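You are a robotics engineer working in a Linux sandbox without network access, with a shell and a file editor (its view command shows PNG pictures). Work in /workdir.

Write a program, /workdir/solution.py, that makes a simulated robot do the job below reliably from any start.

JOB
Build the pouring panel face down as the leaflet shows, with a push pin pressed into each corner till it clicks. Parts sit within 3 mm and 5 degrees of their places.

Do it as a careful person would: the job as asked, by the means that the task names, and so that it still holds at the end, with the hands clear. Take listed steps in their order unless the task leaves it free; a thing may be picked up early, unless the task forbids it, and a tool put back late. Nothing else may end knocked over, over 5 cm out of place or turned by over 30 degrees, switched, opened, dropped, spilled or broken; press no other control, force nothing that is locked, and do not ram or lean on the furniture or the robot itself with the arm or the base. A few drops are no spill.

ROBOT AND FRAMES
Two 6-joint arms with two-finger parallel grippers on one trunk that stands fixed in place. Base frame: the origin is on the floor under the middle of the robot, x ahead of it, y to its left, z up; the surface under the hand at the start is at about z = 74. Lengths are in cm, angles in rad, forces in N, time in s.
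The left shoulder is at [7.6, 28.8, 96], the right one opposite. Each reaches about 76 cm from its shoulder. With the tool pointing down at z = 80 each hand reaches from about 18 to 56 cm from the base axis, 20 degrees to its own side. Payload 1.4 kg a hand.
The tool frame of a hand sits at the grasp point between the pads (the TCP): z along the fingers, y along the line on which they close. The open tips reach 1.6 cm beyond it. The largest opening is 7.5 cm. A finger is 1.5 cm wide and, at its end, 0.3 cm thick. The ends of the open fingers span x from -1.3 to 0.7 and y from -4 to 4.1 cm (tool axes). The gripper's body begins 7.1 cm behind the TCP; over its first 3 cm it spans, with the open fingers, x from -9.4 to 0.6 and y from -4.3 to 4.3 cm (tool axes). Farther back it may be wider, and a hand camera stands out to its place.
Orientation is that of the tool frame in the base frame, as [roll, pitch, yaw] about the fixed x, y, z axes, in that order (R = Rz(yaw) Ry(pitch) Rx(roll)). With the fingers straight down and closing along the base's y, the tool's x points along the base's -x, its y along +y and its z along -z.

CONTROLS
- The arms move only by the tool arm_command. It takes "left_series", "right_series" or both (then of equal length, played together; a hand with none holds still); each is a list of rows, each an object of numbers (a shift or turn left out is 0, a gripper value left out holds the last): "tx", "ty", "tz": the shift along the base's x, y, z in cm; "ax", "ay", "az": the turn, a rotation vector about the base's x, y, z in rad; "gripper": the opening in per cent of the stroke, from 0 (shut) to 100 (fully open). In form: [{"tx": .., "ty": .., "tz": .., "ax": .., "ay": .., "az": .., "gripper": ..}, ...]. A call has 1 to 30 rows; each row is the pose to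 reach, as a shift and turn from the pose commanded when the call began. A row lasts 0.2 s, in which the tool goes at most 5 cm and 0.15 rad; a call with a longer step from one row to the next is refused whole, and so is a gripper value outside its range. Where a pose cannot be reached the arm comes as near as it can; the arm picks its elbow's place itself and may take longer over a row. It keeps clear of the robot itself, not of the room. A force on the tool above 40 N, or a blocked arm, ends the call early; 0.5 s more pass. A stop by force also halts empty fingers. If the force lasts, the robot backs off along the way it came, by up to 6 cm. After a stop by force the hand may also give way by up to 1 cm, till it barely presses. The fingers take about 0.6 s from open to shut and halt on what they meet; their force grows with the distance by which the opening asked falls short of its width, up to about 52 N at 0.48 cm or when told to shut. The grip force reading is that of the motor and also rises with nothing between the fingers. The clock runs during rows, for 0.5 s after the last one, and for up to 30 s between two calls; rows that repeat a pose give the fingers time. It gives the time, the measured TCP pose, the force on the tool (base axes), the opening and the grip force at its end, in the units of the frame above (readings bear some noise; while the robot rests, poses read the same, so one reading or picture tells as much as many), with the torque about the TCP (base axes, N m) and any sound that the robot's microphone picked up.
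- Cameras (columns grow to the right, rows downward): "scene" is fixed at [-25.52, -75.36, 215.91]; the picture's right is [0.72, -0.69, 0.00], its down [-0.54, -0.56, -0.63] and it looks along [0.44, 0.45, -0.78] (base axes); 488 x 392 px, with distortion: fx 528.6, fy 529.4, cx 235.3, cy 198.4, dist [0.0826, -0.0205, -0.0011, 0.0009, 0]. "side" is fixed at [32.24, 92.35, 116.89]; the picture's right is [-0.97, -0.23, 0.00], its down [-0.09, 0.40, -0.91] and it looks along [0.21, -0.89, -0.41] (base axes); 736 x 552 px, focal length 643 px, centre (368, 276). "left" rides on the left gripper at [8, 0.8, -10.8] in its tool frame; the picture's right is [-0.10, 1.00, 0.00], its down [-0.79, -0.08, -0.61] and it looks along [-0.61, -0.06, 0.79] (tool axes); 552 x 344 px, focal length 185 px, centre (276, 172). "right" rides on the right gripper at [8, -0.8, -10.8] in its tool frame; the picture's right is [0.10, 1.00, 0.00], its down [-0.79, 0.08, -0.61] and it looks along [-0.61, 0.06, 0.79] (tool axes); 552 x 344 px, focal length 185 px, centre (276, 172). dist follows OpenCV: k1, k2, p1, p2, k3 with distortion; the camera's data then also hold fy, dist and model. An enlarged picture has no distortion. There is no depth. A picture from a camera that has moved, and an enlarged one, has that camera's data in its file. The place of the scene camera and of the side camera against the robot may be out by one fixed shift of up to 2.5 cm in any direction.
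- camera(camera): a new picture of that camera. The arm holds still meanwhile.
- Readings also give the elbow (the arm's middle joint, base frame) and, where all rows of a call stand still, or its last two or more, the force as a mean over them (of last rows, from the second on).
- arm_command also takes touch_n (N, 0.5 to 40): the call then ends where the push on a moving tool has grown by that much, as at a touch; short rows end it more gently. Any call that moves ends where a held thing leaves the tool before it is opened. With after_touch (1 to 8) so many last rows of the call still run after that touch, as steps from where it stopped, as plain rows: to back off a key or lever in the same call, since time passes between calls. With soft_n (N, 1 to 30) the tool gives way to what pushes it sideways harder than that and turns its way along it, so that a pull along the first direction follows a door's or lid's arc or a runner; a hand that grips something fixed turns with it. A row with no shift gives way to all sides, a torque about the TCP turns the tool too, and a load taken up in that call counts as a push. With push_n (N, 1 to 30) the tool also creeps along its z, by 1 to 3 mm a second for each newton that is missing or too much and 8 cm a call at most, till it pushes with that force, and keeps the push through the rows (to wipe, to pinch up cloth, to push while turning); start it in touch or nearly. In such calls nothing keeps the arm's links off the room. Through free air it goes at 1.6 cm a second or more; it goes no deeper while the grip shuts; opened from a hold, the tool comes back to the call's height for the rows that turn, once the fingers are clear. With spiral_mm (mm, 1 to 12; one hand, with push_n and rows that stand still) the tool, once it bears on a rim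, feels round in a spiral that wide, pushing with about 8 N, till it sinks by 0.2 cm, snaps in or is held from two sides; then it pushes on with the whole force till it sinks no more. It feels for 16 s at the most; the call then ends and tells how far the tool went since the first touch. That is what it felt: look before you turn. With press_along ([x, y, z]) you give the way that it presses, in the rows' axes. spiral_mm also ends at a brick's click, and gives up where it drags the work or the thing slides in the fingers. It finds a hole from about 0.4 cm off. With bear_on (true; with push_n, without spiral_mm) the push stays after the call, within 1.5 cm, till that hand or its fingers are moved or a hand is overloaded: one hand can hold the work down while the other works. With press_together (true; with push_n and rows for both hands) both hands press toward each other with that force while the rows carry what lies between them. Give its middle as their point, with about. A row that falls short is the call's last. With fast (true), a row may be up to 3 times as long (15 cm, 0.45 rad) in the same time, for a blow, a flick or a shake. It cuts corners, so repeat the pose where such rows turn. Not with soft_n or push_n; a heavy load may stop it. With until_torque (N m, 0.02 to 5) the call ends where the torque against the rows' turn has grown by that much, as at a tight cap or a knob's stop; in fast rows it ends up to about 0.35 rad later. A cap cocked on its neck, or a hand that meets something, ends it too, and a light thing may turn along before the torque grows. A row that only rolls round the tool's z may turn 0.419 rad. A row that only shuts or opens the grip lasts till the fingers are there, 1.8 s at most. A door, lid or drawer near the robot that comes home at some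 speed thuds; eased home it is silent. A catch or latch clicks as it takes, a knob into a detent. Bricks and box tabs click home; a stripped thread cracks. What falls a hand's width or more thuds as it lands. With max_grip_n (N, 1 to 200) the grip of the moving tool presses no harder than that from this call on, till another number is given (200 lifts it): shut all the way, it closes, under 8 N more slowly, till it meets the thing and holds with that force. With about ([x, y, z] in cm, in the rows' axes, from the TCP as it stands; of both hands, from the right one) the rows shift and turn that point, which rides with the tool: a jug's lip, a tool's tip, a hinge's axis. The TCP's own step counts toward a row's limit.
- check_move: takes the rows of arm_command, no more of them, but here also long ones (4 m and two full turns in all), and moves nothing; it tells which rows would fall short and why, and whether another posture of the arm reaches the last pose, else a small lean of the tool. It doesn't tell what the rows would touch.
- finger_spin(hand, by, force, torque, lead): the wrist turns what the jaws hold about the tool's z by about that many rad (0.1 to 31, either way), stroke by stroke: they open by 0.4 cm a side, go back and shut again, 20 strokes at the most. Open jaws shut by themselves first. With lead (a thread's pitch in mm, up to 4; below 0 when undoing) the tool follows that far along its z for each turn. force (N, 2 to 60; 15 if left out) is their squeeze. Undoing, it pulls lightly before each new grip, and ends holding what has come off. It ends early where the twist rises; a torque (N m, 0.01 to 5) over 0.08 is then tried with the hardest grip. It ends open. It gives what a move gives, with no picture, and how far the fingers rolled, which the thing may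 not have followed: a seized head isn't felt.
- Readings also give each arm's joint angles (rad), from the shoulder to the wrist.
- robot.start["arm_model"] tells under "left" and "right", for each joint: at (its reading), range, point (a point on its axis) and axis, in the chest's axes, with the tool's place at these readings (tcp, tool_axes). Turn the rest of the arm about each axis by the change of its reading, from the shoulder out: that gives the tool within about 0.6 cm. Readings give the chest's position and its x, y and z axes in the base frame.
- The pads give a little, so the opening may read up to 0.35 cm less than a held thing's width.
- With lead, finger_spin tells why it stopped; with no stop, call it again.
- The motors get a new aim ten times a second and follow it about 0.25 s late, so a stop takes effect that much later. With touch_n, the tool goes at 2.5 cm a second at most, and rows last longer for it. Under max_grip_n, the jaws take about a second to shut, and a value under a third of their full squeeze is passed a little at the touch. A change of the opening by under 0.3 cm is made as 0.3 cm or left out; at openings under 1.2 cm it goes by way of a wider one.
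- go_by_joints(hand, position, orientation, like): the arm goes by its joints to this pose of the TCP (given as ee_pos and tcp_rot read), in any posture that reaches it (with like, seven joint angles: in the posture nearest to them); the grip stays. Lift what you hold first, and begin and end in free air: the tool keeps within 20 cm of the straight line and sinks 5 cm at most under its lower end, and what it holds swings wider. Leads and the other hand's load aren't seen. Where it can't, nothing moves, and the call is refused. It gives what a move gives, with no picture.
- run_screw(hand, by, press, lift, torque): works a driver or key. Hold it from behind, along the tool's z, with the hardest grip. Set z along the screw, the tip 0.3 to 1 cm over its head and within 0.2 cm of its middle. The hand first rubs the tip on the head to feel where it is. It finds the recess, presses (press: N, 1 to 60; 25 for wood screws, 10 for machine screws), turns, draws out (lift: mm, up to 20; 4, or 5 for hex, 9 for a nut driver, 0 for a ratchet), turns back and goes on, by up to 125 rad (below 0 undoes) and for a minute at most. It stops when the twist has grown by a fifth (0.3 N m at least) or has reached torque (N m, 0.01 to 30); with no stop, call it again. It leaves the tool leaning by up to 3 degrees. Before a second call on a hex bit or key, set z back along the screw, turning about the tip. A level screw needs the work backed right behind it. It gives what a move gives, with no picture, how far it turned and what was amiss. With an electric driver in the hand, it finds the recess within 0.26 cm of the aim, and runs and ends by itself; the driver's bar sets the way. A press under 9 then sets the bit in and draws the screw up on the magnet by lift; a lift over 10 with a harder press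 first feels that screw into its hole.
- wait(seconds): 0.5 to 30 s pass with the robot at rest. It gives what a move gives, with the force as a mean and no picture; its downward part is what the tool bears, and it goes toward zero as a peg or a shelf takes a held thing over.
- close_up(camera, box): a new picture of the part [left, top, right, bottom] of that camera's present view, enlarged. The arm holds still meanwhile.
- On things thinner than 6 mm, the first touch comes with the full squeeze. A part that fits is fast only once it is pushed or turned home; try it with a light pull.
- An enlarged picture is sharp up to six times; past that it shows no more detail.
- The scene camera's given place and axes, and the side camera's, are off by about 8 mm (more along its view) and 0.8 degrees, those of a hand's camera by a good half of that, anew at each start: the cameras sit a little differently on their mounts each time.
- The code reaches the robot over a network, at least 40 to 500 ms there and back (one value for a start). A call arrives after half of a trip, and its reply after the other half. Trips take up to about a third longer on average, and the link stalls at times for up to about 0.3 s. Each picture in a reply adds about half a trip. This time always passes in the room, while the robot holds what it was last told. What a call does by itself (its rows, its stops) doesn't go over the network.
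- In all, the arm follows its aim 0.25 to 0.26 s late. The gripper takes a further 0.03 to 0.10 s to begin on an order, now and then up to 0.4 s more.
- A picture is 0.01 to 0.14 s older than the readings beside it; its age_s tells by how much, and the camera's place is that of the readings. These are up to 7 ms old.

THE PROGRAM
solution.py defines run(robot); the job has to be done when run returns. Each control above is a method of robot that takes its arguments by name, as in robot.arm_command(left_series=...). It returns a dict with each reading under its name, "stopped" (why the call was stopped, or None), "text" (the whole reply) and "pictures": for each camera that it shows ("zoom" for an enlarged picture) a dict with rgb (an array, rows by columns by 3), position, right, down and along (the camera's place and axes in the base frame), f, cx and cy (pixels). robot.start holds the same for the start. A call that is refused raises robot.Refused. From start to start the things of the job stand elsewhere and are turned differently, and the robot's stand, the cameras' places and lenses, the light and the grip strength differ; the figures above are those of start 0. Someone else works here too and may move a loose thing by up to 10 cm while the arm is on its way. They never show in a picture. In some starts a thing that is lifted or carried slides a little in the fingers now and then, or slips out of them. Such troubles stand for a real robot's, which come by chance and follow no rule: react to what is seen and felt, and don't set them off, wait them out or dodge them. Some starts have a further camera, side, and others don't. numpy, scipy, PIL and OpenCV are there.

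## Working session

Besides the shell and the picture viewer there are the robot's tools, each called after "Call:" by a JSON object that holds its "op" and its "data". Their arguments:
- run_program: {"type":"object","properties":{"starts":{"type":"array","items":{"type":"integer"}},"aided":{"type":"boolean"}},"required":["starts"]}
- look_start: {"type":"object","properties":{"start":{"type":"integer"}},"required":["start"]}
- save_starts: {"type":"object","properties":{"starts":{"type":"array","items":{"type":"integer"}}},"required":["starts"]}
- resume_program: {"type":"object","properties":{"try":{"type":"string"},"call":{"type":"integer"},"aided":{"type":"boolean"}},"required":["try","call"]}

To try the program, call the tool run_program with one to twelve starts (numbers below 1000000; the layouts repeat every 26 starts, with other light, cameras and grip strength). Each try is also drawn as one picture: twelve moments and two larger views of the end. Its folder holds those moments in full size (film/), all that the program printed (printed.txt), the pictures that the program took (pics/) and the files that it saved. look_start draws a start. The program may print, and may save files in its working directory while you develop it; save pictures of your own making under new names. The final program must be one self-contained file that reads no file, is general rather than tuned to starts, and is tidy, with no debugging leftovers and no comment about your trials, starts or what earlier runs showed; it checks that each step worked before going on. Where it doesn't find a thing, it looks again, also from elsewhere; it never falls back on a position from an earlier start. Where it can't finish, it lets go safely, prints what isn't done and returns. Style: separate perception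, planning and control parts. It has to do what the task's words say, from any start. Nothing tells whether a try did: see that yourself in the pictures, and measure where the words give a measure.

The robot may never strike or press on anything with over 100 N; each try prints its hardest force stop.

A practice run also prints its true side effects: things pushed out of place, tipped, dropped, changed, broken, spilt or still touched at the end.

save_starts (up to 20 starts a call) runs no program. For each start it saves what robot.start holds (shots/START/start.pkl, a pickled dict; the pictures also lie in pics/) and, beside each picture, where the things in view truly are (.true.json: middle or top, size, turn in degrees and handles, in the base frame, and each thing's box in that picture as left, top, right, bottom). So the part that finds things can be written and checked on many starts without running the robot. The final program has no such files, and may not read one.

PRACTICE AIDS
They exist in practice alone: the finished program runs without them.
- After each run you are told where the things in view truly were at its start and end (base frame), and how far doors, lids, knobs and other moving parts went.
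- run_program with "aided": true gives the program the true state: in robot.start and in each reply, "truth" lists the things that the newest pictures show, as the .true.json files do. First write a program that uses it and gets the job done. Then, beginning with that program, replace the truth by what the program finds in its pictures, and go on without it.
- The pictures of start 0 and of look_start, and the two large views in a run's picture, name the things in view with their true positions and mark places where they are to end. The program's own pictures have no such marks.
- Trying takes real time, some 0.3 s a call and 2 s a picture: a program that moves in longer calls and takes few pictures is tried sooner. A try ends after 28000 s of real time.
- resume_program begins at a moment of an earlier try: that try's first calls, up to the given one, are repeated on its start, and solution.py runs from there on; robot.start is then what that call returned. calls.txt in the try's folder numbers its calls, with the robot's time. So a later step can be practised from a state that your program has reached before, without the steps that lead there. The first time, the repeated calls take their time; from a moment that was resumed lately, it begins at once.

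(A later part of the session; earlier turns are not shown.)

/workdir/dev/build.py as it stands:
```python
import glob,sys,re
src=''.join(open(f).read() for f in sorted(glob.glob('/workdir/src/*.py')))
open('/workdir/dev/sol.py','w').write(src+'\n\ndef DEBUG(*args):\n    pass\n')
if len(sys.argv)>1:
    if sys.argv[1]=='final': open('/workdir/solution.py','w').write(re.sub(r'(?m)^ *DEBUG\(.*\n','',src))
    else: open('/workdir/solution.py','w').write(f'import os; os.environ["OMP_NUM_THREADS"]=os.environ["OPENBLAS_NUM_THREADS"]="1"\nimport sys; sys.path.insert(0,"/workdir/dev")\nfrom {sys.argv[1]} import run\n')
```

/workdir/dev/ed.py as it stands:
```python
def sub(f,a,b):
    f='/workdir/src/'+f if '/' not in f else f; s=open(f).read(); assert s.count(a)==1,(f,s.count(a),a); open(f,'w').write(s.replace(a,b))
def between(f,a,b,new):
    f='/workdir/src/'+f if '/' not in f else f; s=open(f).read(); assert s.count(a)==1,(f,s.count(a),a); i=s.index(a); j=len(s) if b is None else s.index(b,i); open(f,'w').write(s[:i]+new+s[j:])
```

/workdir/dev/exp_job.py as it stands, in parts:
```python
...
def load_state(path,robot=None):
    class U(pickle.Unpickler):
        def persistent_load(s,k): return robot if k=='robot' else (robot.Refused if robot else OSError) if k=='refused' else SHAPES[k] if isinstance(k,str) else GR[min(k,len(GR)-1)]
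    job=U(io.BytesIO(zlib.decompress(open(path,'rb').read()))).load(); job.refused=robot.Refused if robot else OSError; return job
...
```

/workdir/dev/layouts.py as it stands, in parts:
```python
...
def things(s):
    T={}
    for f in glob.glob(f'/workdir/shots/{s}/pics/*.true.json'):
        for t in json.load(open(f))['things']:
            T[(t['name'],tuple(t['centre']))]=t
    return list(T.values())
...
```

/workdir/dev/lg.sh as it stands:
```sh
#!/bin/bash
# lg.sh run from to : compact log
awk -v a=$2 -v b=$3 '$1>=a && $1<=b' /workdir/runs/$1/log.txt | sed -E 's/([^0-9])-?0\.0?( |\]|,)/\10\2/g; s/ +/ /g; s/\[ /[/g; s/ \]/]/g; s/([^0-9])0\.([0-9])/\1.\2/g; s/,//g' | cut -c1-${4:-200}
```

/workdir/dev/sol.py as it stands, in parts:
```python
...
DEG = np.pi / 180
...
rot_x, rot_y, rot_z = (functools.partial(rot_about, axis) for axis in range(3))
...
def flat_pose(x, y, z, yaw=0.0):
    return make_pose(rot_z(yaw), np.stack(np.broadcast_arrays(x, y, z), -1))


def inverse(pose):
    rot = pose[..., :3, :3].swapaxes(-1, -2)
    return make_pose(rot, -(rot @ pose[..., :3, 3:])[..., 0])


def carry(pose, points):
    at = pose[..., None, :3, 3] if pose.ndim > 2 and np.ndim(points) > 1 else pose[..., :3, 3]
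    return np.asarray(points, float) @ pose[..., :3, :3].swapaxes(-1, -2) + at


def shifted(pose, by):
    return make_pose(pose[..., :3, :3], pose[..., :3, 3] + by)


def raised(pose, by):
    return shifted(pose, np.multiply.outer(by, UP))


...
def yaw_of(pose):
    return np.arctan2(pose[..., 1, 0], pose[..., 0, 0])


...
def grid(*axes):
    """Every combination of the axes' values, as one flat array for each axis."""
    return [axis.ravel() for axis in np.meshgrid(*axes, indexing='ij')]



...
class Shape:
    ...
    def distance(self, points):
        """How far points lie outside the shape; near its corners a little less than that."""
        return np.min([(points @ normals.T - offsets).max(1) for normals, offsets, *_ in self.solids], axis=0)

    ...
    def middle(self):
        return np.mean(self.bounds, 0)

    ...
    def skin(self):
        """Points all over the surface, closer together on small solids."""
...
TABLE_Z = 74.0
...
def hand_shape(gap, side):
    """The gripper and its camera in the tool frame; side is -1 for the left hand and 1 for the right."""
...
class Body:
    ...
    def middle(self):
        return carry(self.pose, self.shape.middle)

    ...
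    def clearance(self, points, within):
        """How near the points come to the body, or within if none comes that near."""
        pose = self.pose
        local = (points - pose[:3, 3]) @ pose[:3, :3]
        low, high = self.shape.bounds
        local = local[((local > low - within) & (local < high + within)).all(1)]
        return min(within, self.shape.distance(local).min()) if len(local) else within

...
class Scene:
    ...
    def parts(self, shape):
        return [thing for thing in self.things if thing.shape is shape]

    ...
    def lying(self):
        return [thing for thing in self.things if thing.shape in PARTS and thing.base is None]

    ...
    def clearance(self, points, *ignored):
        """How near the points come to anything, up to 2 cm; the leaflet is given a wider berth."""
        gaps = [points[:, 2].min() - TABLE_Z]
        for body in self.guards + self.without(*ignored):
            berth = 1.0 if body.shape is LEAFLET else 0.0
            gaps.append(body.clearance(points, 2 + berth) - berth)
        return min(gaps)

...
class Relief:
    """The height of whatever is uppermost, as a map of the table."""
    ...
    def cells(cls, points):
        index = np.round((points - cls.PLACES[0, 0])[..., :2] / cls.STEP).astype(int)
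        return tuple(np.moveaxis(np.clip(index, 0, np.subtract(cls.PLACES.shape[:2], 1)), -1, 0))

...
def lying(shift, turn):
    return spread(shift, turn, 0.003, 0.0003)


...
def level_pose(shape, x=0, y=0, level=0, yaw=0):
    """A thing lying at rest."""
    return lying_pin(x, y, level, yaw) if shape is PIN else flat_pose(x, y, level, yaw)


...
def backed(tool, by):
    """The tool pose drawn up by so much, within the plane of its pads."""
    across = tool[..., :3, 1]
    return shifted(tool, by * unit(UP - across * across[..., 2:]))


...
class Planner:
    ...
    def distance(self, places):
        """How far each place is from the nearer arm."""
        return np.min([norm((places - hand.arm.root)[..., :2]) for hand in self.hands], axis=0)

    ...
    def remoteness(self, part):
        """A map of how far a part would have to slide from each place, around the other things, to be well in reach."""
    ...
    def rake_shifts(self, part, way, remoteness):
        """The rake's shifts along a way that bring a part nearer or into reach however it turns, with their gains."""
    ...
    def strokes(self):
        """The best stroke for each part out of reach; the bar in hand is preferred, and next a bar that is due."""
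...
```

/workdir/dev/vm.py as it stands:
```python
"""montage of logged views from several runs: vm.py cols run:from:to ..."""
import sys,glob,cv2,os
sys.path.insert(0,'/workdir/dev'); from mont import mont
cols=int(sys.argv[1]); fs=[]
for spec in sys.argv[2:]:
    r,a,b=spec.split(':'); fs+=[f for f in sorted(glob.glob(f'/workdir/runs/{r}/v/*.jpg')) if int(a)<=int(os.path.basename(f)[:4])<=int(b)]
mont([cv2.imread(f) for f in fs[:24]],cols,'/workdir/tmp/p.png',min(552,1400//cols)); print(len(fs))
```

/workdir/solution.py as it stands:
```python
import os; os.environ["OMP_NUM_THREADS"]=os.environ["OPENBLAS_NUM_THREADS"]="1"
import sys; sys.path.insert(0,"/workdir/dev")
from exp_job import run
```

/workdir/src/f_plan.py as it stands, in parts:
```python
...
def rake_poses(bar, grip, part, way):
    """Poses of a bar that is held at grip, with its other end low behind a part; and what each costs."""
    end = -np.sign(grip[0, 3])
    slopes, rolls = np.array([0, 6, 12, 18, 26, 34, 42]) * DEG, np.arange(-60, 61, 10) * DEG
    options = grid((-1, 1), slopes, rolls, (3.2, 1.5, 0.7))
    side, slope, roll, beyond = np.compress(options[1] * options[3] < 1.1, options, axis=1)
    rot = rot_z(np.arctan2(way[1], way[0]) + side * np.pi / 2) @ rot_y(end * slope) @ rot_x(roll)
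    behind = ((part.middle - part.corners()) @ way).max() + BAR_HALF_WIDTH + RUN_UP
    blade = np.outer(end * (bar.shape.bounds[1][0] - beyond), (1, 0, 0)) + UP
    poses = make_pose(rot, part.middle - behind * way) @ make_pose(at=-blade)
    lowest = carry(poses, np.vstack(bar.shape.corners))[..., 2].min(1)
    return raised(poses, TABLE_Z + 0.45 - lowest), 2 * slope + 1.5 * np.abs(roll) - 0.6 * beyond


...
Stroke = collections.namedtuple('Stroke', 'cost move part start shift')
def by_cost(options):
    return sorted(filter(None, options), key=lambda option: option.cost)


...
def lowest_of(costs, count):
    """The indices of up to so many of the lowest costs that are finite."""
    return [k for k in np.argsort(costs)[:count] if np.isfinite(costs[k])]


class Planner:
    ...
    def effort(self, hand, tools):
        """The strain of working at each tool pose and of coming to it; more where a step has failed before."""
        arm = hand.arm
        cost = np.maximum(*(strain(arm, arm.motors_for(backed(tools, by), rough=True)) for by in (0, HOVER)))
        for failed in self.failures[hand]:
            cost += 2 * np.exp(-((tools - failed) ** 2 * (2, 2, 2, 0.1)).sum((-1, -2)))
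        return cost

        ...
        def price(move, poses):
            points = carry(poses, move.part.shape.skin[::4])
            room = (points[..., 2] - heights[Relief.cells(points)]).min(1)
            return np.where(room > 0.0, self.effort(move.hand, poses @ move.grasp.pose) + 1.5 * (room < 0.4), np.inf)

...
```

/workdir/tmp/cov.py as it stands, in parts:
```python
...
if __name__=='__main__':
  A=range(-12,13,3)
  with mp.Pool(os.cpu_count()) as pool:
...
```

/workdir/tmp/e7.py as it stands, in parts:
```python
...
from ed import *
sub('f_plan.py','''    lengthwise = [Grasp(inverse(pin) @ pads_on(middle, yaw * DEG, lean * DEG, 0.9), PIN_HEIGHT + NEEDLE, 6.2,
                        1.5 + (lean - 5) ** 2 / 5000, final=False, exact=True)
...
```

```bash
cd /workdir; cat > tmp/cov2.py <<'E'
import sys; sys.path.insert(0,'/workdir/dev')
from exp_job import *
sol.DEBUG=lambda *a:None
a,yaw,along=sys.argv[1],float(sys.argv[2]),float(sys.argv[3])
run,n=a.split(':')
job=load_state(f'/workdir/runs/{run}/st/{n}.pkl'); sc,pl=job.scene,job.planner
rack=sc.parts(RACK)[0]; p=max((q for q in sc.lying() if q.shape is PIN),key=lambda q:q.middle[0])
for q in sc.lying():
    if q is not p and q.shape not in BARS and pl.distance(q.middle)>60: sc.things.remove(q)
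pose=flat_pose(0,0,TABLE_Z,yaw*DEG)@level_pose(p.shape); p.pose=pose
p.pose=shifted(p.pose,np.r_[(rack.middle+(7,along,0)-p.middle)[:2],0])
while rack.clearance(carry(p.pose,p.shape.skin),3)>0.06: p.pose=shifted(p.pose,(-0.05,0,0))
print('pin',p.middle,'rack',rack.middle,np.degrees(yaw_of(rack.pose)),rack.shape.bounds)
rem=pl.remoteness(p)
for d in range(0,360,10):
    s=pl.rake_shifts(p,rot_z(d*DEG)[0]*(1,-1,1),rem)
    if s: print(d,[(round(g,1),v.round(1)[:2].tolist()) for g,v in s])
seen=[]
def clear(st,room):
    if room<0.4: return False
    bar, grasp, arm = st.move.part, st.move.grasp, st.move.hand.arm
    fingers = hand_shape(round(grasp.width, 1), arm.side).skin[::2]
    points = np.vstack([carry(inverse(grasp.pose), bar.shape.skin), fingers])
    along = shifted(st.start @ grasp.pose, np.linspace(st.shift, 0 * st.shift, 7))
    above = [raised(along[-1], 2.5), backed(raised(along[-1], 1.0), HOVER), raised(along[0], HOVER)]
    seen.append((st.cost,st.shift,[sc.clearance(carry(t, points), bar, st.part) for t in [*along,*above]],st.start[:3,0],bar.shape.name)); return False
pl.stroke_is_clear=clear; pl.strokes(); print(len(seen))
for c,s,cl,x,nm in sorted(seen,key=lambda r:-min(r[2]))[:5]: print(round(c,1),s,np.array(cl),x,nm)
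E
python3 tmp/cov2.py 067_start251:411 45 0;  python3 tmp/cov2.py 067_start251:411 45 -6; python3 tmp/cov2.py 067_start251:411 135 0
```

```text
pin [ 71.05 -29.56  75.2 ] rack [ 67.65 -29.56  74.88] -90.4403815717296 (array([-11. ,  -1.8,   0. ]), array([11. ,  1.8,  1.6]))
0 [(np.float64(1.1), [4.4, 0.0])]
10 [(np.float64(5.8), [4.3, 0.8])]
20 [(np.float64(5.2), [4.1, 1.5])]
30 [(np.float64(5.3), [3.8, 2.2])]
40 [(np.float64(10.9), [3.4, 2.8]), (np.float64(1.2), [4.9, 4.1]), (np.float64(1.5), [7.2, 6.0])]
50 [(np.float64(11.2), [2.8, 3.4]), (np.float64(2.1), [4.1, 4.9]), (np.float64(2.8), [6.0, 7.2]), (np.float64(2.7), [8.0, 9.5])]
60 [(np.float64(11.5), [2.2, 3.8]), (np.float64(7.4), [3.2, 5.5]), (np.float64(4.0), [4.7, 8.1]), (np.float64(4.7), [6.2, 10.7])]
70 [(np.float64(6.6), [1.5, 4.1]), (np.float64(12.4), [2.2, 6.0]), (np.float64(5.6), [3.2, 8.8]), (np.float64(6.5), [4.2, 11.7])]
80 [(np.float64(5.3), [0.8, 4.3]), (np.float64(8.0), [1.1, 6.3]), (np.float64(14.1), [1.6, 9.3]), (np.float64(11.8), [2.2, 12.2])]
90 [(np.float64(5.4), [0.0, 4.4]), (np.float64(6.8), [0.0, 6.4]), (np.float64(4.5), [0.0, 9.4]), (np.float64(14.8), [0.0, 12.4])]
270 [(np.float64(7.3), [-0.0, -4.4]), (np.float64(8.7), [-0.0, -6.4]), (np.float64(10.9), [-0.0, -9.4]), (np.float64(10.0), [-0.0, -12.4])]
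280 [(np.float64(7.5), [0.8, -4.3]), (np.float64(14.1), [1.1, -6.3]), (np.float64(15.7), [1.6, -9.3]), (np.float64(11.1), [2.2, -12.2])]
290 [(np.float64(13.1), [1.5, -4.1]), (np.float64(14.0), [2.2, -6.0]), (np.float64(8.3), [3.2, -8.8]), (np.float64(9.2), [4.2, -11.7])]
300 [(np.float64(12.8), [2.2, -3.8]), (np.float64(5.4), [3.2, -5.5]), (np.float64(6.6), [4.7, -8.1]), (np.float64(7.4), [6.2, -10.7])]
310 [(np.float64(12.8), [2.8, -3.4]), (np.float64(4.4), [4.1, -4.9]), (np.float64(5.5), [6.0, -7.2]), (np.float64(5.4), [8.0, -9.5])]
320 [(np.float64(12.5), [3.4, -2.8]), (np.float64(3.9), [4.9, -4.1]), (np.float64(4.1), [7.2, -6.0]), (np.float64(3.3), [9.5, -8.0])]
330 [(np.float64(7.5), [3.8, -2.2]), (np.float64(3.0), [5.5, -3.2]), (np.float64(2.7), [8.1, -4.7]), (np.float64(1.7), [10.7, -6.2])]
340 [(np.float64(6.8), [4.1, -1.5]), (np.float64(2.1), [6.0, -2.2]), (np.float64(1.5), [8.8, -3.2])]
350 [(np.float64(1.5), [4.3, -0.8]), (np.float64(1.2), [6.3, -1.1])]
170
0.8 [ 0.  -4.4  0. ] [-0.    0.    0.    0.01  0.01  0.01  0.02  1.4   2.    2.  ] [ 0.74  0.   -0.67] short bar
-10.5 [ 1.63 -9.26  0.  ] [ 0.45  0.44  0.28  0.   -0.    0.    0.01  1.27  2.    2.  ] [ 0.73  0.13 -0.67] short bar
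-10.4 [ 1.63 -9.26  0.  ] [ 0.45  0.44  0.28  0.   -0.    0.    0.01  1.27  2.    2.  ] [ 0.73  0.13 -0.67] short bar
-5.8 [  2.15 -12.21   0.  ] [ 0.45  0.45  0.44  0.27 -0.01  0.    0.01  1.27  2.    2.  ] [ 0.73  0.13 -0.67] short bar
-5.8 [  2.15 -12.21   0.  ] [ 0.45  0.45  0.44  0.27 -0.01  0.    0.01  1.27  2.    2.  ] [ 0.73  0.13 -0.67] short bar
pin [ 71.   -35.56  75.2 ] rack [ 67.65 -29.56  74.88] -90.4403815717296 (array([-11. ,  -1.8,   0. ]), array([11. ,  1.8,  1.6]))
0 [(np.float64(2.7), [4.4, 0.0]), (np.float64(1.4), [6.4, 0.0])]
10 [(np.float64(2.3), [4.3, 0.8])]
20 [(np.float64(1.5), [4.1, 1.5])]
30 [(np.float64(1.1), [3.8, 2.2])]
40 [(np.float64(9.3), [3.4, 2.8])]
50 [(np.float64(9.1), [2.8, 3.4])]
60 [(np.float64(8.9), [2.2, 3.8]), (np.float64(2.9), [3.2, 5.5])]
70 [(np.float64(4.6), [1.5, 4.1]), (np.float64(7.5), [2.2, 6.0])]
80 [(np.float64(3.4), [0.8, 4.3]), (np.float64(2.8), [1.1, 6.3]), (np.float64(6.1), [1.6, 9.3]), (np.float64(7.4), [2.2, 12.2])]
90 [(np.float64(1.6), [0.0, 4.4])]
270 [(np.float64(6.4), [-0.0, -4.4]), (np.float64(6.0), [-0.0, -6.4]), (np.float64(10.0), [-0.0, -9.4]), (np.float64(9.1), [-0.0, -12.4])]
280 [(np.float64(7.9), [0.8, -4.3]), (np.float64(7.7), [1.1, -6.3]), (np.float64(8.4), [1.6, -9.3]), (np.float64(7.1), [2.2, -12.2])]
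290 [(np.float64(9.1), [1.5, -4.1]), (np.float64(7.3), [2.2, -6.0]), (np.float64(7.2), [3.2, -8.8]), (np.float64(5.2), [4.2, -11.7])]
300 [(np.float64(12.0), [2.2, -3.8]), (np.float64(6.4), [3.2, -5.5]), (np.float64(5.9), [4.7, -8.1]), (np.float64(3.8), [6.2, -10.7])]
310 [(np.float64(8.7), [2.8, -3.4]), (np.float64(5.2), [4.1, -4.9]), (np.float64(4.5), [6.0, -7.2]), (np.float64(2.4), [8.0, -9.5])]
320 [(np.float64(4.8), [3.4, -2.8]), (np.float64(4.7), [4.9, -4.1]), (np.float64(3.1), [7.2, -6.0])]
330 [(np.float64(4.3), [3.8, -2.2]), (np.float64(3.9), [5.5, -3.2]), (np.float64(2.0), [8.1, -4.7])]
340 [(np.float64(3.5), [4.1, -1.5]), (np.float64(3.0), [6.0, -2.2]), (np.float64(1.2), [8.8, -3.2])]
350 [(np.float64(3.1), [4.3, -0.8]), (np.float64(2.1), [6.3, -1.1])]
100
-1.2 [ 2.15 12.21  0.  ] [ 0.43  0.33  0.02 -0.02 -0.03 -0.03 -0.04  1.21  2.    2.  ] [ 0.73 -0.13 -0.67] short bar
1.1 [ 2.15 12.21  0.  ] [ 0.45  0.45  0.33  0.27 -0.03 -0.04 -0.04  1.21  2.    2.  ] [ 0.73 -0.13 -0.67] short bar
1.7 [1.63 9.26 0.  ] [ 0.21 -0.02 -0.02 -0.03 -0.03 -0.05 -0.04  1.21  2.    2.  ] [ 0.73 -0.13 -0.67] short bar
-1.5 [ 0.  -4.4  0. ] [-0.1  -0.09 -0.09 -0.09 -0.09 -0.08 -0.08  1.86  2.    2.  ] [ 0.95  0.   -0.31] short bar
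-1.5 [ 0.  -4.4  0. ] [-0.1  -0.09 -0.09 -0.09 -0.09 -0.08 -0.08  1.86  2.    2.  ] [ 0.95  0.   -0.31] short bar
pin [ 71.65 -29.56  75.2 ] rack [ 67.65 -29.56  74.88] -90.4403815717296 (array([-11. ,  -1.8,   0. ]), array([11. ,  1.8,  1.6]))
50 [(np.float64(5.7), [2.8, 3.4]), (np.float64(1.7), [4.1, 4.9]), (np.float64(2.1), [6.0, 7.2]), (np.float64(1.8), [8.0, 9.5])]
60 [(np.float64(6.1), [2.2, 3.8]), (np.float64(2.3), [3.2, 5.5]), (np.float64(3.5), [4.7, 8.1]), (np.float64(3.8), [6.2, 10.7])]
70 [(np.float64(6.2), [1.5, 4.1]), (np.float64(2.9), [2.2, 6.0]), (np.float64(4.9), [3.2, 8.8]), (np.float64(5.6), [4.2, 11.7])]
80 [(np.float64(6.3), [0.8, 4.3]), (np.float64(7.7), [1.1, 6.3]), (np.float64(5.8), [1.6, 9.3]), (np.float64(7.5), [2.2, 12.2])]
90 [(np.float64(5.4), [0.0, 4.4]), (np.float64(6.8), [0.0, 6.4]), (np.float64(8.7), [0.0, 9.4]), (np.float64(9.1), [0.0, 12.4])]
270 [(np.float64(7.2), [-0.0, -4.4]), (np.float64(8.6), [-0.0, -6.4]), (np.float64(10.9), [-0.0, -9.4]), (np.float64(13.0), [-0.0, -12.4])]
280 [(np.float64(8.5), [0.8, -4.3]), (np.float64(9.8), [1.1, -6.3]), (np.float64(11.9), [1.6, -9.3]), (np.float64(10.2), [2.2, -12.2])]
290 [(np.float64(8.3), [1.5, -4.1]), (np.float64(9.7), [2.2, -6.0]), (np.float64(7.5), [3.2, -8.8]), (np.float64(8.3), [4.2, -11.7])]
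300 [(np.float64(8.0), [2.2, -3.8]), (np.float64(5.0), [3.2, -5.5]), (np.float64(6.2), [4.7, -8.1]), (np.float64(6.5), [6.2, -10.7])]
310 [(np.float64(7.9), [2.8, -3.4]), (np.float64(4.0), [4.1, -4.9]), (np.float64(4.8), [6.0, -7.2]), (np.float64(4.5), [8.0, -9.5])]
320 [(np.float64(2.8), [3.4, -2.8]), (np.float64(3.4), [4.9, -4.1]), (np.float64(3.7), [7.2, -6.0]), (np.float64(2.8), [9.5, -8.0])]
330 [(np.float64(2.3), [3.8, -2.2]), (np.float64(2.6), [5.5, -3.2]), (np.float64(2.2), [8.1, -4.7])]
340 [(np.float64(1.5), [4.1, -1.5]), (np.float64(1.7), [6.0, -2.2])]
350 [(np.float64(1.1), [4.3, -0.8])]
475
-2.2 [-0.   4.4  0. ] [0.38 0.38 0.39 0.39 0.4  0.41 0.41 2.   2.   2.  ] [ 0.83  0.   -0.56] short bar
-3.6 [-0.   4.4  0. ] [0.38 0.38 0.39 0.39 0.4  0.41 0.41 2.   2.   2.  ] [ 0.83  0.   -0.56] short bar
-4.0 [-0.   6.4  0. ] [0.36 0.37 0.38 0.39 0.39 0.4  0.41 2.   2.   2.  ] [ 0.83  0.   -0.56] short bar
-3.4 [-0.   4.4  0. ] [0.36 0.36 0.37 0.37 0.38 0.38 0.39 2.   2.   2.  ] [ 0.83  0.   -0.56] short bar
-3.4 [-0.   4.4  0. ] [0.36 0.36 0.37 0.37 0.38 0.38 0.39 2.   2.   2.  ] [ 0.83  0.   -0.56] short bar
```

```bash
cd /workdir; python3 - <<'E'
import sys; sys.path.insert(0,'dev')
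from ed import *
sub('f_plan.py','''    options = grid((-1, 1), slopes, rolls, (3.2, 1.5, 0.7))
    side, slope, roll, beyond = np.compress(options[1] * options[3] < 1.1, options, axis=1)''','''    options = grid((-1, 1), slopes, rolls, (3.2, 2.3, 1.5, 0.7))
    side, slope, roll, beyond = np.compress(options[1] * options[3] < 1.7, options, axis=1)''')
sub('f_plan.py','''    return raised(poses, TABLE_Z + 0.45 - lowest), 2 * slope + 1.5 * np.abs(roll) - 0.6 * beyond''','''    costs = 2 * slope + 1.5 * np.abs(roll) - 0.6 * beyond + 2.5 * (slope * beyond > 1.1)
    return raised(poses, TABLE_Z + 0.45 - lowest), costs''')
E
python3 dev/build.py exp_job; python3 tmp/cov2.py 067_start251:411 45 0 | tail -6;  python3 tmp/cov2.py 067_start251:411 45 -6 | tail -6
```

```text
502
-11.7 [-0.  12.4  0. ] [0.45 0.45 0.45 0.45 0.45 0.45 0.45 1.83 2.   2.  ] [ 0.9   0.   -0.44] short bar
-10.9 [-0.  12.4  0. ] [0.45 0.45 0.45 0.45 0.45 0.45 0.45 1.83 2.   2.  ] [ 0.9   0.   -0.44] short bar
-10.9 [-0.  12.4  0. ] [0.45 0.45 0.45 0.45 0.45 0.45 0.45 1.71 2.   2.  ] [ 0.9   0.   -0.44] short bar
-7.8 [ 0.  -9.4  0. ] [0.45 0.45 0.45 0.45 0.45 0.45 0.45 1.87 2.   2.  ] [ 0.9   0.   -0.44] short bar
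-7.8 [ 0.  -9.4  0. ] [0.45 0.45 0.45 0.45 0.45 0.45 0.45 1.87 2.   2.  ] [ 0.9   0.   -0.44] short bar
358
-6.9 [ 0.  -9.4  0. ] [0.45 0.45 0.45 0.45 0.45 0.45 0.45 1.85 2.   2.  ] [ 0.9   0.   -0.44] short bar
-6.9 [ 0.  -9.4  0. ] [0.45 0.45 0.45 0.45 0.45 0.45 0.45 1.85 2.   2.  ] [ 0.9   0.   -0.44] short bar
-6.9 [ 0.  -9.4  0. ] [0.45 0.45 0.45 0.45 0.45 0.45 0.45 1.85 2.   2.  ] [ 0.9   0.   -0.44] short bar
-6.0 [  0.  -12.4   0. ] [0.45 0.45 0.45 0.45 0.45 0.45 0.45 1.85 2.   2.  ] [ 0.9   0.   -0.44] short bar
-5.9 [  0.  -12.4   0. ] [0.45 0.45 0.45 0.45 0.45 0.45 0.45 1.85 2.   2.  ] [ 0.9   0.   -0.44] short bar
```

```bash
cd /workdir; sed -i "s/for shape,yaw in \[.*\]:/for shape,yaw in [('p',int(y)) for y in os.environ.get('YAWS','22 45 67 112 135 157 180 202 225 247 292 315 337').split()]:/; s/A=range(-12,13,3)/A=range(-12,13,4)/" tmp/cov.py; time python3 tmp/cov.py 067_start251:411 063_start227:303
```

```text
251:411 p  22   --    take   take   take   take   take   take 
251:411 p  45  take   -5/-6 -11/-12 -12/+12 -11/+9  -8/+6  take 
251:411 p  67  take  -12/-9 -15/-12 -12/+12 -11/+9  -7/+4  take 
251:411 p 112  -5/-4  -3/-6  -9/-12  -8/+12  -8/+9  -5/+6  take 
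251:411 p 135  take  -12/-9  -0/+4  -4/-6  -3/-9  -4/+9   --  
251:411 p 157  take  -10/-6 -13/-9  -6/+6  -8/+6  -9/+9   --  
251:411 p 180  -8/-8  -7/-4  -6/-6  -7/-12  -2/-12  -6/+6  -9/+6
251:411 p 202   --    -6/-4  -9/-6 -11/-6 -12/+6  -9/+4  take 
251:411 p 225  take   -7/-6  -4/+4  -9/-4  -7/-9 -11/+6  take 
251:411 p 247  take  -10/-6 -14/-12 -16/-12  -8/+9  -4/+4 -13/+9
251:411 p 292  take  -12/-6 -15/-9 -16/-12 -15/+9 -12/+6  take 
251:411 p 315  take  -12/-6 -14/-12 -16/-12 -11/+9  -6/+6  take 
251:411 p 337  take   take   take   take   take   take    --  
227:303 p  22   --   -12/-6 -16/-12 -17/-12 -10/-12  -6/+6 -14/+6
227:303 p  45  -5/-0 -10/-6 -12/-9 -11/-9 -10/+12  -7/+6 -14/+5
227:303 p  67  take   -7/-6  -9/-9  -7/-9 -10/+12  -7/+6 -14/+5
227:303 p 112  -5/-9 -10/-6  -9/-9  -7/-9 -10/+12 -17/+12 -14/+5
227:303 p 135  -7/-8 -12/-9 -16/-12 -14/-12 -10/-12  -6/+6 -13/+2
227:303 p 157  take  -11/-9 -16/-12 -14/-12 -13/-12  -6/+6 -13/+2
227:303 p 180  take   -8/-6 -11/-9 -12/-12 -10/-12  -6/+6 -13/+2
227:303 p 202 -11/-2 -11/-9 -16/-12 -17/-12 -10/-12  -6/+6 -12/+8
227:303 p 225  take  -12/-6 -16/-12 -17/-12 -13/-12  -6/+6 -12/+7
227:303 p 247  take  -12/-6 -12/-9  -7/-9 -10/+12  -7/+6 -14/+5
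227:303 p 292  take   -7/-6  -9/-9 -11/-9 -13/-12  -7/+6 -10/+6
227:303 p 315  take  -12/-6 -14/-9  -7/-9 -10/+12  -7/+6 -14/+6
Still running in the background as job /tmp/bash_jobs.1000/8fcd610a990c (pid 17465).
```

```bash
cd /workdir; sleep 20; cat /tmp/bash_jobs.1000/8fcd610a990c/stdout | tail -2; python3 tmp/cov2.py 067_start251:411 135 12 | cut -c1-200;  python3 tmp/cov2.py 067_start251:411 22 -12 | cut -c1-200
```

```text
227:303 p 292  take   -7/-6  -9/-9 -11/-9 -13/-12  -7/+6 -10/+6
227:303 p 315  take  -12/-6 -14/-9  -7/-9 -10/+12  -7/+6 -14/+6
pin [ 70.   -17.56  75.2 ] rack [ 67.65 -29.56  74.88] -90.4403815717296 (array([-11. ,  -1.8,   0. ]), array([11. ,  1.8,  1.6]))
30 [(np.float64(1.5), [3.8, 2.2])]
40 [(np.float64(1.7), [3.4, 2.8])]
50 [(np.float64(2.2), [2.8, 3.4]), (np.float64(1.2), [4.1, 4.9])]
60 [(np.float64(2.7), [2.2, 3.8]), (np.float64(2.1), [3.2, 5.5])]
70 [(np.float64(5.8), [1.5, 4.1]), (np.float64(3.0), [2.2, 6.0]), (np.float64(1.1), [3.2, 8.8])]
80 [(np.float64(9.0), [0.8, 4.3]), (np.float64(3.8), [1.1, 6.3]), (np.float64(2.6), [1.6, 9.3])]
90 [(np.float64(9.3), [0.0, 4.4]), (np.float64(7.0), [0.0, 6.4]), (np.float64(3.8), [0.0, 9.4]), (np.float64(2.5), [0.0, 12.4])]
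100 [(np.float64(9.4), [-0.8, 4.3]), (np.float64(12.0), [-1.1, 6.3]), (np.float64(11.7), [-1.6, 9.3]), (np.float64(11.4), [-2.2, 12.2])]
110 [(np.float64(9.8), [-1.5, 4.1]), (np.float64(12.4), [-2.2, 6.0]), (np.float64(12.4), [-3.2, 8.8]), (np.float64(12.0), [-4.2, 11.7])]
120 [(np.float64(11.6), [-2.2, 3.8]), (np.float64(12.6), [-3.2, 5.5]), (np.float64(12.9), [-4.7, 8.1]), (np.float64(12.8), [-6.2, 10.7])]
130 [(np.float64(11.3), [-2.8, 3.4]), (np.float64(12.1), [-4.1, 4.9]), (np.float64(13.5), [-6.0, 7.2]), (np.float64(12.5), [-8.0, 9.5])]
1087
-7.8 [-2.19  6.01  0.  ] [0.45 0.45 0.45 0.19 0.29 0.45 0.45 2.   2.   2.  ] [ 0.84  0.31 -0.44] short bar
-6.5 [-1.5   4.13  0.  ] [0.45 0.19 0.19 0.26 0.45 0.45 0.45 2.   2.   2.  ] [ 0.84  0.31 -0.44] short bar
-8.2 [-2.15 12.21  0.  ] [0.45 0.45 0.45 0.45 0.45 0.19 0.2  1.88 2.   2.  ] [ 0.89  0.16 -0.44] short bar
-12.2 [-6.04  7.2   0.  ] [0.45 0.45 0.45 0.2  0.19 0.45 0.45 2.   2.   2.  ] [ 0.69  0.58 -0.44] short bar
-8.5 [-1.63  9.26  0.  ] [0.45 0.45 0.45 0.45 0.19 0.18 0.2  1.88 2.   2.  ] [ 0.89  0.16 -0.44] short bar
pin [ 68.3  -41.56  75.2 ] rack [ 67.65 -29.56  74.88] -90.4403815717296 (array([-11. ,  -1.8,   0. ]), array([11. ,  1.8,  1.6]))
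0 [(np.float64(6.7), [4.4, 0.0]), (np.float64(3.7), [6.4, 0.0])]
210 [(np.float64(7.4), [-3.8, -2.2]), (np.float64(10.2), [-5.5, -3.2]), (np.float64(9.9), [-8.1, -4.7]), (np.float64(8.8), [-10.7, -6.2])]
220 [(np.float64(5.8), [-3.4, -2.8]), (np.float64(10.0), [-4.9, -4.1]), (np.float64(9.9), [-7.2, -6.0]), (np.float64(9.6), [-9.5, -8.0])]
230 [(np.float64(5.3), [-2.8, -3.4]), (np.float64(9.7), [-4.1, -4.9]), (np.float64(9.9), [-6.0, -7.2]), (np.float64(9.6), [-8.0, -9.5])]
240 [(np.float64(7.9), [-2.2, -3.8]), (np.float64(9.4), [-3.2, -5.5]), (np.float64(9.3), [-4.7, -8.1]), (np.float64(9.2), [-6.2, -10.7])]
250 [(np.float64(7.6), [-1.5, -4.1]), (np.float64(9.1), [-2.2, -6.0]), (np.float64(8.8), [-3.2, -8.8]), (np.float64(8.5), [-4.2, -11.7])]
260 [(np.float64(7.3), [-0.8, -4.3]), (np.float64(8.6), [-1.1, -6.3]), (np.float64(8.3), [-1.6, -9.3]), (np.float64(7.8), [-2.2, -12.2])]
270 [(np.float64(6.8), [-0.0, -4.4]), (np.float64(8.3), [-0.0, -6.4]), (np.float64(7.6), [-0.0, -9.4]), (np.float64(7.0), [-0.0, -12.4])]
280 [(np.float64(6.6), [0.8, -4.3]), (np.float64(8.0), [1.1, -6.3]), (np.float64(7.2), [1.6, -9.3])]
290 [(np.float64(6.4), [1.5, -4.1]), (np.float64(7.7), [2.2, -6.0]), (np.float64(4.0), [3.2, -8.8])]
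300 [(np.float64(6.2), [2.2, -3.8]), (np.float64(7.4), [3.2, -5.5])]
310 [(np.float64(5.7), [2.8, -3.4]), (np.float64(7.1), [4.1, -4.9])]
320 [(np.float64(8.0), [3.4, -2.8]), (np.float64(7.0), [4.9, -4.1])]
330 [(np.float64(5.5), [3.8, -2.2]), (np.float64(4.1), [5.5, -3.2])]
340 [(np.float64(5.2), [4.1, -1.5]), (np.float64(1.4), [6.0, -2.2])]
350 [(np.float64(7.5), [4.3, -0.8])]
1945
-6.5 [-9.5  -7.97  0.  ] [0.45 0.45 0.45 0.45 0.04 0.24 0.45 2.   2.   2.  ] [ 0.58 -0.69 -0.44] short bar
-6.5 [-7.97 -9.5   0.  ] [ 0.45  0.45  0.45  0.45 -0.04  0.16  0.45  2.    2.    2.  ] [ 0.69 -0.58 -0.44] short bar
-6.5 [-7.97 -9.5   0.  ] [ 0.45  0.45  0.45  0.45 -0.04  0.16  0.45  2.    2.    2.  ] [ 0.69 -0.58 -0.44] short bar
-5.4 [-7.97 -9.5   0.  ] [ 0.45  0.45  0.45  0.45 -0.04  0.16  0.45  2.    2.    2.  ] [ 0.69 -0.58 -0.44] short bar
-5.5 [-10.74  -6.2    0.  ] [ 0.45  0.45  0.45 -0.04 -0.04  0.04  0.45  1.96  2.    2.  ] [ 0.37 -0.64 -0.67] short bar
```

```bash
cd /workdir; python3 - <<'E'
import sys; sys.path.insert(0,'dev')
from ed import *
between('f_plan.py','        def price(move, poses):','        options = by_cost(options)[:4000]','''        def price(move, poses, sweep):
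            points = carry(poses, move.part.shape.skin[::4])
            below = np.max([heights[Relief.cells(points + by)] for by in np.linspace(0 * sweep, sweep, 4)], 0)
            room = (points[..., 2] - below).min(1)
            return np.where(room > 0.0, self.effort(move.hand, poses @ move.grasp.pose) + 1.5 * (room < 0.4), np.inf)

        for way in rot_z(np.arange(0, 360, 10) * DEG)[:, 0]:
            shifts = self.rake_shifts(part, way, remoteness)
            for move in holds if shifts else []:
                poses, costs = rake_poses(move.part, move.grasp.pose, part, way)
                costs += move.cost + 2 * price(move, poses, shifts[0][1])
                best = lowest_of(costs, 12)
                for gain, shift in shifts if best else []:
                    totals = costs[best] - gain + price(move, shifted(poses[best], shift), -shift)
                    options += [Stroke(total, move, part, pose, shift)
                                for total, pose in zip(totals, poses[best]) if total < 2]
''')
E
python3 dev/build.py exp_job; time python3 tmp/cov2.py 067_start251:411 135 12 | tail -5| cut -c1-200;  python3 tmp/cov2.py 067_start251:411 22 -12 | tail -5 | cut -c1-200; python3 tmp/nw3.py 067_start251:264 067_start251:411 2>&1 | cut -c1-160 | grep -v grasp
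```

```text
-10.4 [-6.04  7.2   0.  ] [0.45 0.45 0.45 0.4  0.45 0.45 0.45 2.   2.   2.  ] [ 0.69  0.58 -0.44] short bar
-10.4 [-6.04  7.2   0.  ] [0.45 0.45 0.45 0.4  0.45 0.45 0.45 2.   2.   2.  ] [ 0.69  0.58 -0.44] short bar
-10.3 [-6.04  7.2   0.  ] [0.45 0.45 0.45 0.4  0.45 0.45 0.45 2.   2.   2.  ] [ 0.69  0.58 -0.44] short bar
-7.6 [-6.04  7.2   0.  ] [0.45 0.45 0.45 0.4  0.45 0.45 0.45 2.   2.   2.  ] [ 0.69  0.58 -0.44] short bar
-10.4 [-6.04  7.2   0.  ] [0.45 0.45 0.45 0.4  0.45 0.45 0.45 2.   2.   2.  ] [ 0.69  0.58 -0.44] short bar
-4.1 [ 4.4 -0.   0. ] [0.25 0.25 0.26 0.26 0.34 0.45 0.45 2.   2.   2.  ] [ 0.    0.98 -0.21] short bar
-3.9 [ 4.4 -0.   0. ] [0.25 0.25 0.26 0.26 0.34 0.45 0.45 2.   2.   2.  ] [ 0.    0.98 -0.21] short bar
-3.7 [ 4.4 -0.   0. ] [0.25 0.25 0.26 0.26 0.34 0.45 0.45 2.   2.   2.  ] [ 0.    0.98 -0.21] short bar
-3.7 [ 4.4 -0.   0. ] [0.25 0.25 0.26 0.26 0.34 0.3  0.26 2.   2.   2.  ] [ 0.    0.98 -0.21] short bar
-1.0 [ 6.4 -0.   0. ] [0.34 0.24 0.25 0.26 0.26 0.45 0.45 2.   2.   2.  ] [ 0.    0.98 -0.21] short bar
067_start251:264 rack [ 65.76 -40.58  74.03] [ 69.53 -18.54  75.74]
pin [ 69.48 -26.34  73.98] [ 73.13 -22.37  76.57] axis [ 0.62  0.78 -0.08]
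412
-8.2 [-0.   9.4  0. ] [0.45 0.45 0.45 0.45 0.45 0.45 0.45 1.85 2.   2.  ]
-1.3 [-0.   6.4  0. ] [0.45 0.45 0.45 0.45 0.45 0.45 0.45 1.73 2.   2.  ]
-1.2 [-0.   6.4  0. ] [0.45 0.45 0.45 0.45 0.45 0.45 0.45 1.85 2.   2.  ]
-1.1 [-0.   6.4  0. ] [0.45 0.45 0.45 0.45 0.45 0.45 0.45 1.85 2.   2.  ]
-8.2 [-0.   9.4  0. ] [0.45 0.45 0.45 0.45 0.45 0.45 0.45 1.85 2.   2.  ]
067_start251:411 rack [ 65.76 -40.58  74.03] [ 69.53 -18.54  75.74]
pin [ 69.48 -26.34  73.98] [ 73.13 -22.37  76.57] axis [ 0.62  0.78 -0.08]
444
-10.0 [-0.   9.4  0. ] [0.45 0.45 0.45 0.45 0.45 0.45 0.45 1.85 2.   2.  ]
-3.4 [-0.   6.4  0. ] [0.45 0.45 0.45 0.45 0.45 0.45 0.45 1.73 2.   2.  ]
-3.3 [-0.   6.4  0. ] [0.45 0.45 0.45 0.45 0.45 0.45 0.45 1.85 2.   2.  ]
-3.2 [-0.   6.4  0. ] [0.45 0.45 0.45 0.45 0.45 0.45 0.45 1.85 2.   2.  ]
-10.0 [-0.   9.4  0. ] [0.45 0.45 0.45 0.45 0.45 0.45 0.45 1.85 2.   2.  ]
real	0m18.964s
user	0m19.430s
sys	0m0.226s
```

```bash
cd /workdir; cp -r src tmp/src_v13; python3 dev/build.py exp_job; echo /workdir/runs/067_start251/st/264.pkl > dev/resume.txt; cat dev/exp_job.py | head -80
```

```text
"""the job with logs, pictures and checkpoints"""
from xp import *
import traceback,zlib,io,os
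SHAPES={s.name:s for s in (PANEL,MAT_SHAPE,LONG_BAR,SHORT_BAR,BLOCK,PIN,RACK,LEAFLET,STAND)}
GR=[g for s in PARTS for g in GRASPS[s]]
class Proxy:
    def __init__(s,r): s.r=r; s.start=r.start; s.n=0; s.Refused=r.Refused; s.clock=0
    def __getattr__(s,k):
        def f(**a):
            s.n+=1; out=getattr(s.r,k)(**a); s.clock=out.get('clock',s.clock)
            pickle.dump((s.n,k,{**out,'pictures':{n:{**p,'rgb':None} for n,p in out.get('pictures',{}).items()}}),open('replies.pkl','ab'))
            if out.get('heard') or out.get('stopped'): log(f"   ! {out.get('heard')} | {out.get('stopped')}")
            return out
        return f
class P(pickle.Pickler):
    def persistent_id(s,o):
        if isinstance(o,Proxy): return 'robot'
        if o is R.Refused: return 'refused'
        if isinstance(o,Shape) and SHAPES.get(o.name) is o: return o.name
def load_state(path,robot=None):
    class U(pickle.Unpickler):
        def persistent_load(s,k): return robot if k=='robot' else (robot.Refused if robot else OSError) if k=='refused' else SHAPES[k] if isinstance(k,str) else GR[min(k,len(GR)-1)]
    job=U(io.BytesIO(zlib.decompress(open(path,'rb').read()))).load(); job.refused=robot.Refused if robot else OSError; return job
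R=None; N=[0]; TR=[]
def log(t):
    open('log.txt','a').write(f'{R.n:4d} {t}\n'.replace('\n ',' '))
    if t.startswith('TROUBLE'): TR.append(f'{R.n}:{t[8:40]}')
def pic(view,fitted,things,label):
    os.makedirs('v',exist_ok=True); show(view,fitted,things,f'{R.n} {label}'); N[0]+=1; cv2.imwrite(f'v/{R.n:04d}_{N[0]:03d}.jpg',IMS.pop(),[1,92])
def dbg(tag,*a):
    if tag=='log': log(a[0])
    elif tag=='view': pic(*a)
    elif tag=='audit':
        sc,fit=a; open('audit.txt','a').write(''.join(f'{R.n} {t.shape.name[:3]} {len(fit.views)} {fit.support(t)[0]:.2f} {fit.trust@(fit.owner==fit.fitted.index(t)):.0f} {norm(t.middle-fit.views[0].camera.pose[:3,3]):.0f}\n' for t in sc.assembly()))
    elif tag=='sight': pic(*a[:3],f'sight {a[3]:.2f}')
    elif tag=='match': pic(a[0],a[1],list(a[2])+list(a[1]),' '.join(f'{n[:2]}{s:.2f}' for n,s in a[3]))
    elif tag=='stage':
        hand,st,what=a; IMS.clear(); side(R,st.part.middle+st.shift/2,13,'scene',f'{R.n} {what}'); os.makedirs('v',exist_ok=True); cv2.imwrite(f'v/{R.n:04d}_s.jpg',IMS.pop())
        ends=carry(hand.load.pose,mating_points(hand.load.shape)); goal=carry(shifted(st.start,st.shift*(what!='touch')),mating_points(hand.load.shape)); log(f'  {what} miss {(ends-goal).round(1).tolist()}')
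    elif tag=='step':
        os.makedirs('st',exist_ok=True); b=io.BytesIO(); P(b).dump(a[0]); open(f'st/{R.n}.pkl','wb').write(zlib.compress(b.getvalue(),1))
        if len(TR)>=MAXTR: raise KeyboardInterrupt
sol.DEBUG=dbg; sol.print=lambda *a:None; MAXTR=int(open('/workdir/dev/maxtr.txt').read())
def run(robot):
    global R
    R=Proxy(robot); t0=time.time(); job=None
    try:
        if robot.start['clock']>0:
            path=open('/workdir/dev/resume.txt').read().strip(); job=load_state(path,R); R.n=int(os.path.basename(path)[:-4])
        else: pickle.dump(robot.start,open('start.pkl','wb')); job=Job(R)
        job.build(); job.leave()
    except KeyboardInterrupt: pass
    except Exception: log(traceback.format_exc()); print(traceback.format_exc()[-300:])
    print('LEFT',job and job.left_to_do(),'real',round(time.time()-t0),'troubles',TR)
```

Call:
{"op": "resume_program", "data": {"try": "067_start251", "call": 264}}

```text
start 251: the program ran to its end; ended at 1909 s after 969 calls; force stops 0; side effects: none; picture: runs/068_start251/film.png
truly, at the start (base frame, cm): long bar middle [46.5, 21.6, 75.0], turned 168.0 degrees; short bar middle [44.5, -17.4, 75.0], turned -3.0 degrees; long bar middle [59.1, 29.5, 75.0], turned 6.0 degrees; short bar middle [50.9, -28.3, 75.0], turned -14.0 degrees; corner block middle [42.9, 47.8, 74.9], turned -74.0 degrees; corner block middle [55.5, 37.2, 74.9], turned -11.0 degrees; corner block middle [75.4, -42.9, 74.9], turned 78.0 degrees; corner block middle [54.8, -41.7, 74.9], turned -15.0 degrees; blue push pin middle [67.3, -5.2, 75.2], turned -16.0 degrees; blue push pin middle [36.3, -23.1, 75.2], turned 118.0 degrees; blue push pin middle [42.9, -38.1, 75.2], turned -144.0 degrees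; blue push pin middle [78.7, -30.1, 75.2], turned 154.0 degrees
truly, at the end (base frame, cm): long bar middle [39.5, 1.8, 75.9], turned 90.0 degrees; short bar middle [48.6, -9.6, 75.9], turned 1.0 degrees; long bar middle [57.4, 2.0, 75.9], turned -89.0 degrees; short bar middle [48.3, 13.4, 75.9], turned 0.0 degrees; corner block middle [41.0, 11.8, 76.4], turned 91.0 degrees; corner block middle [55.7, 11.9, 76.4], turned -1.0 degrees; corner block middle [55.9, -8.0, 76.4], turned -89.0 degrees; corner block middle [41.2, -8.1, 76.4], turned -179.0 degrees; blue push pin middle [57.3, 13.5, 78.4], turned -151.0 degrees; blue push pin middle [39.5, 13.3, 78.4], turned -150.0 degrees; blue push pin middle [39.7, -9.7, 78.4], turned -88.0 degrees; blue push pin middle [57.5, -9.5, 78.4], turned 168.0 degrees
LEFT {} real 842 troubles []
```

```bash
cd /workdir; grep -E "fetch|pick far|pick rake|TROUBLE|  set " runs/068_start251/log.txt | cut -c1-200; echo /workdir/runs/067_start251/st/1088.pkl > dev/resume.txt; cat dev/maxtr.txt; echo 2 > dev/maxtr.txt; cat solution.py
```

```text
 264 pick rake right short bar for [ 71. -25.  75.] cost -8.2
 281 fetch push pin [ 71.1 -24.6  75.2] by [-0.   9.4  0. ] cost -10.7 bar x [ 0.9   0.   -0.44] z [0.22 0.87 0.45]
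 539 pick far corner block right cost 3.9 from [ 67. -48.  75.] to [ 48. -19.  74.]
 565 pick far push pin right cost 5.3 from [ 71. -17.  75.] to [40. 22. 75.]
 593 pick far push pin right cost 6.1 from [ 67. -10.  75.] to [ 52. -34.  75.]
 950   set [[0.15, 0.12, 0.92]]
1025   set [[0.0, -0.19, 0.98]]
1119   set [[0.12, 0.01, 0.91]]
1195   set [[0.15, 0.04, 0.93]]
12
import os; os.environ["OMP_NUM_THREADS"]=os.environ["OPENBLAS_NUM_THREADS"]="1"
import sys; sys.path.insert(0,"/workdir/dev")
from exp_job import run
```

Call:
{"op": "resume_program", "data": {"try": "067_start251", "call": 1088}}

```text
start 251: the program ran to its end; ended at 1942 s after 122 calls; force stops 0; side effects: none; picture: runs/069_start251/film.png
truly, at the start (base frame, cm): long bar middle [46.5, 21.6, 75.0], turned 168.0 degrees; short bar middle [44.5, -17.4, 75.0], turned -3.0 degrees; long bar middle [59.1, 29.5, 75.0], turned 6.0 degrees; short bar middle [50.9, -28.3, 75.0], turned -14.0 degrees; corner block middle [42.9, 47.8, 74.9], turned -74.0 degrees; corner block middle [55.5, 37.2, 74.9], turned -11.0 degrees; corner block middle [75.4, -42.9, 74.9], turned 78.0 degrees; corner block middle [54.8, -41.7, 74.9], turned -15.0 degrees; blue push pin middle [67.3, -5.2, 75.2], turned -16.0 degrees; blue push pin middle [36.3, -23.1, 75.2], turned 118.0 degrees; blue push pin middle [42.9, -38.1, 75.2], turned -144.0 degrees; blue push pin middle [78.7, -30.1, 75.2], turned 154.0 degrees
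truly, at the end (base frame, cm): long bar middle [39.3, 1.9, 75.9], turned 91.0 degrees; short bar middle [48.4, -9.5, 75.9], turned 1.0 degrees; long bar middle [57.2, 2.1, 75.9], turned -89.0 degrees; short bar middle [48.1, 13.5, 75.9], turned 1.0 degrees; corner block middle [40.8, 11.8, 76.4], turned 90.0 degrees; corner block middle [55.5, 12.0, 76.4], turned 1.0 degrees; corner block middle [55.7, -7.8, 76.4], turned -89.0 degrees; corner block middle [40.9, -8.0, 76.4], turned -180.0 degrees; blue push pin middle [57.3, -9.4, 78.4], turned 175.0 degrees; blue push pin middle [39.1, 13.4, 78.4], turned 116.0 degrees; blue push pin middle [57.0, 13.6, 78.4], turned -140.0 degrees; blue push pin middle [69.9, -24.1, 75.2], turned -37.0 degrees; birch panel middle [48.2, 2.0, 75.9], turned -89.0 degrees; panel leaflet middle [89.5, 6.2, 87.3], turned -92.0 degrees
LEFT {'push pin': 1} real 137 troubles ['1206:there is no way for a push pin', '1210:there is no way for a push pin']
```

```bash
cd /workdir; dev/lg.sh 069_start251 0 2000 170; python3 dev/vm.py 4 069_start251:1088:1160
```

```text
1093 look 0 left [59. 24. 94.] 2 2 4 3 1
1097 look 1 left [38. 14. 99.] 2 2 4 4 1
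1097 pick push pin right cost 1.9 from [41. 14. 78.] to [41. 13. 77.] relay False q [1.11 .9 1.49 .13 2.44 .82]
1100 confirm .90 moved [-.16 .05 .1 .02 .01 0]
1102 confirm .90 moved [-.03 -.03 -.04 -.01 0 0]
1117 grip 1.87 of 2.0 miss [-.04 .06 -.12] z [-.24 .84 -.49] y [-.97 -.26 .02]
1119 load .68/.68/.69 all .68 gap 1.87 slip [-.18 -.02 .04 0 0 -.01] 
1119 mount push pin right cost 1.9 from [41. 13. 83.] to [41. 13. 77.] relay False q [1.11 .9 1.51 .11 2.44 .82]
1122 load .72/.75 all .78 gap 1.87 slip [-.04 .01 .07 0 .01 0] panel [-.01 -.12 .05]
1122 seen [[.29 .1 6.16]]
1125 load .75/.77 all .75 gap 1.87 slip [-.04 .01 .07 0 -.01 0] panel [.11 .07 -.06]
1125 seen [[.04 -.15 2.13]]
1129 entry [[-.03 .02 1.46]] joint 1 way [-.17 -.33 -1.] aside [0 -0 0]
1134 plunged [[.07 .31 1.18]]
1135 down [[.16 .43 1.04]]
1136 load .73/.74 all .74 gap 1.87 slip [-.03 .01 .06 0 -.01 0] panel [0 -.05 -.02]
1136 seen [[.14 .47 1.08]]
1141 load .74/.76 all .81 gap 1.87 slip [-.03 .01 .05 0 -.01 0] panel [.04 .07 .06]
1141 seen [[-.26 -.34 1.7]]
1153 entry [[-.09 -.27 1.4]] joint 1 way [-.17 -.33 -1.] aside [-.07 -.2 0]
1158 plunged [[-.01 -.07 .95]]
1160 down [[.09 -.13 .83]]
1161 load .73/.75 all .78 gap 1.87 slip [-.03 .01 .06 0 -.01 .01] panel [.05 -.13 -.06]
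1161 seen [[.05 .01 .9]]
1164 set [[.12 -.02 .88]]
1168 inspect .67 all .77 off [[.04 -.02 .77]] tilt [0 -.01]
1168 press
1168 left q [.44 .57 1.8 .81 1.77 1.67] lean 10
1172 inspect .71 all .76 off [[-.02 .04 .75]] tilt [-.01 -.01]
1184 grip 1.78 [-.07 -.08 .85]
1185 push 4 [-.08 -.09 .63] [-1.8 .4 7.4]
1186 push 8 [-.08 -.06 .49] [-1.5 -.3 12.7]
1197 grip 1.76 [.07 -.07 .64]
1198 push 4 [.03 -.05 .52] [.5 -1.2 9.1]
1199 push 9 [.01 -.03 .47] [1.1 -.7 12.7]
1200 push 13 [-.05 .01 .36] [.7 -.8 17.6]
1201 ! snap | None
1201 push 17 [-.05 .05 0] [-.7 .3 19.8]
1206 inspect .69 all .77 off [[-.01 .07 .03]] tilt [-.01 -.03]
1206 TROUBLE there is no way for a push pin
1210 look 0 left [53. 0 88.] 2 2 4 4 1
1210 TROUBLE there is no way for a push pin
14
```

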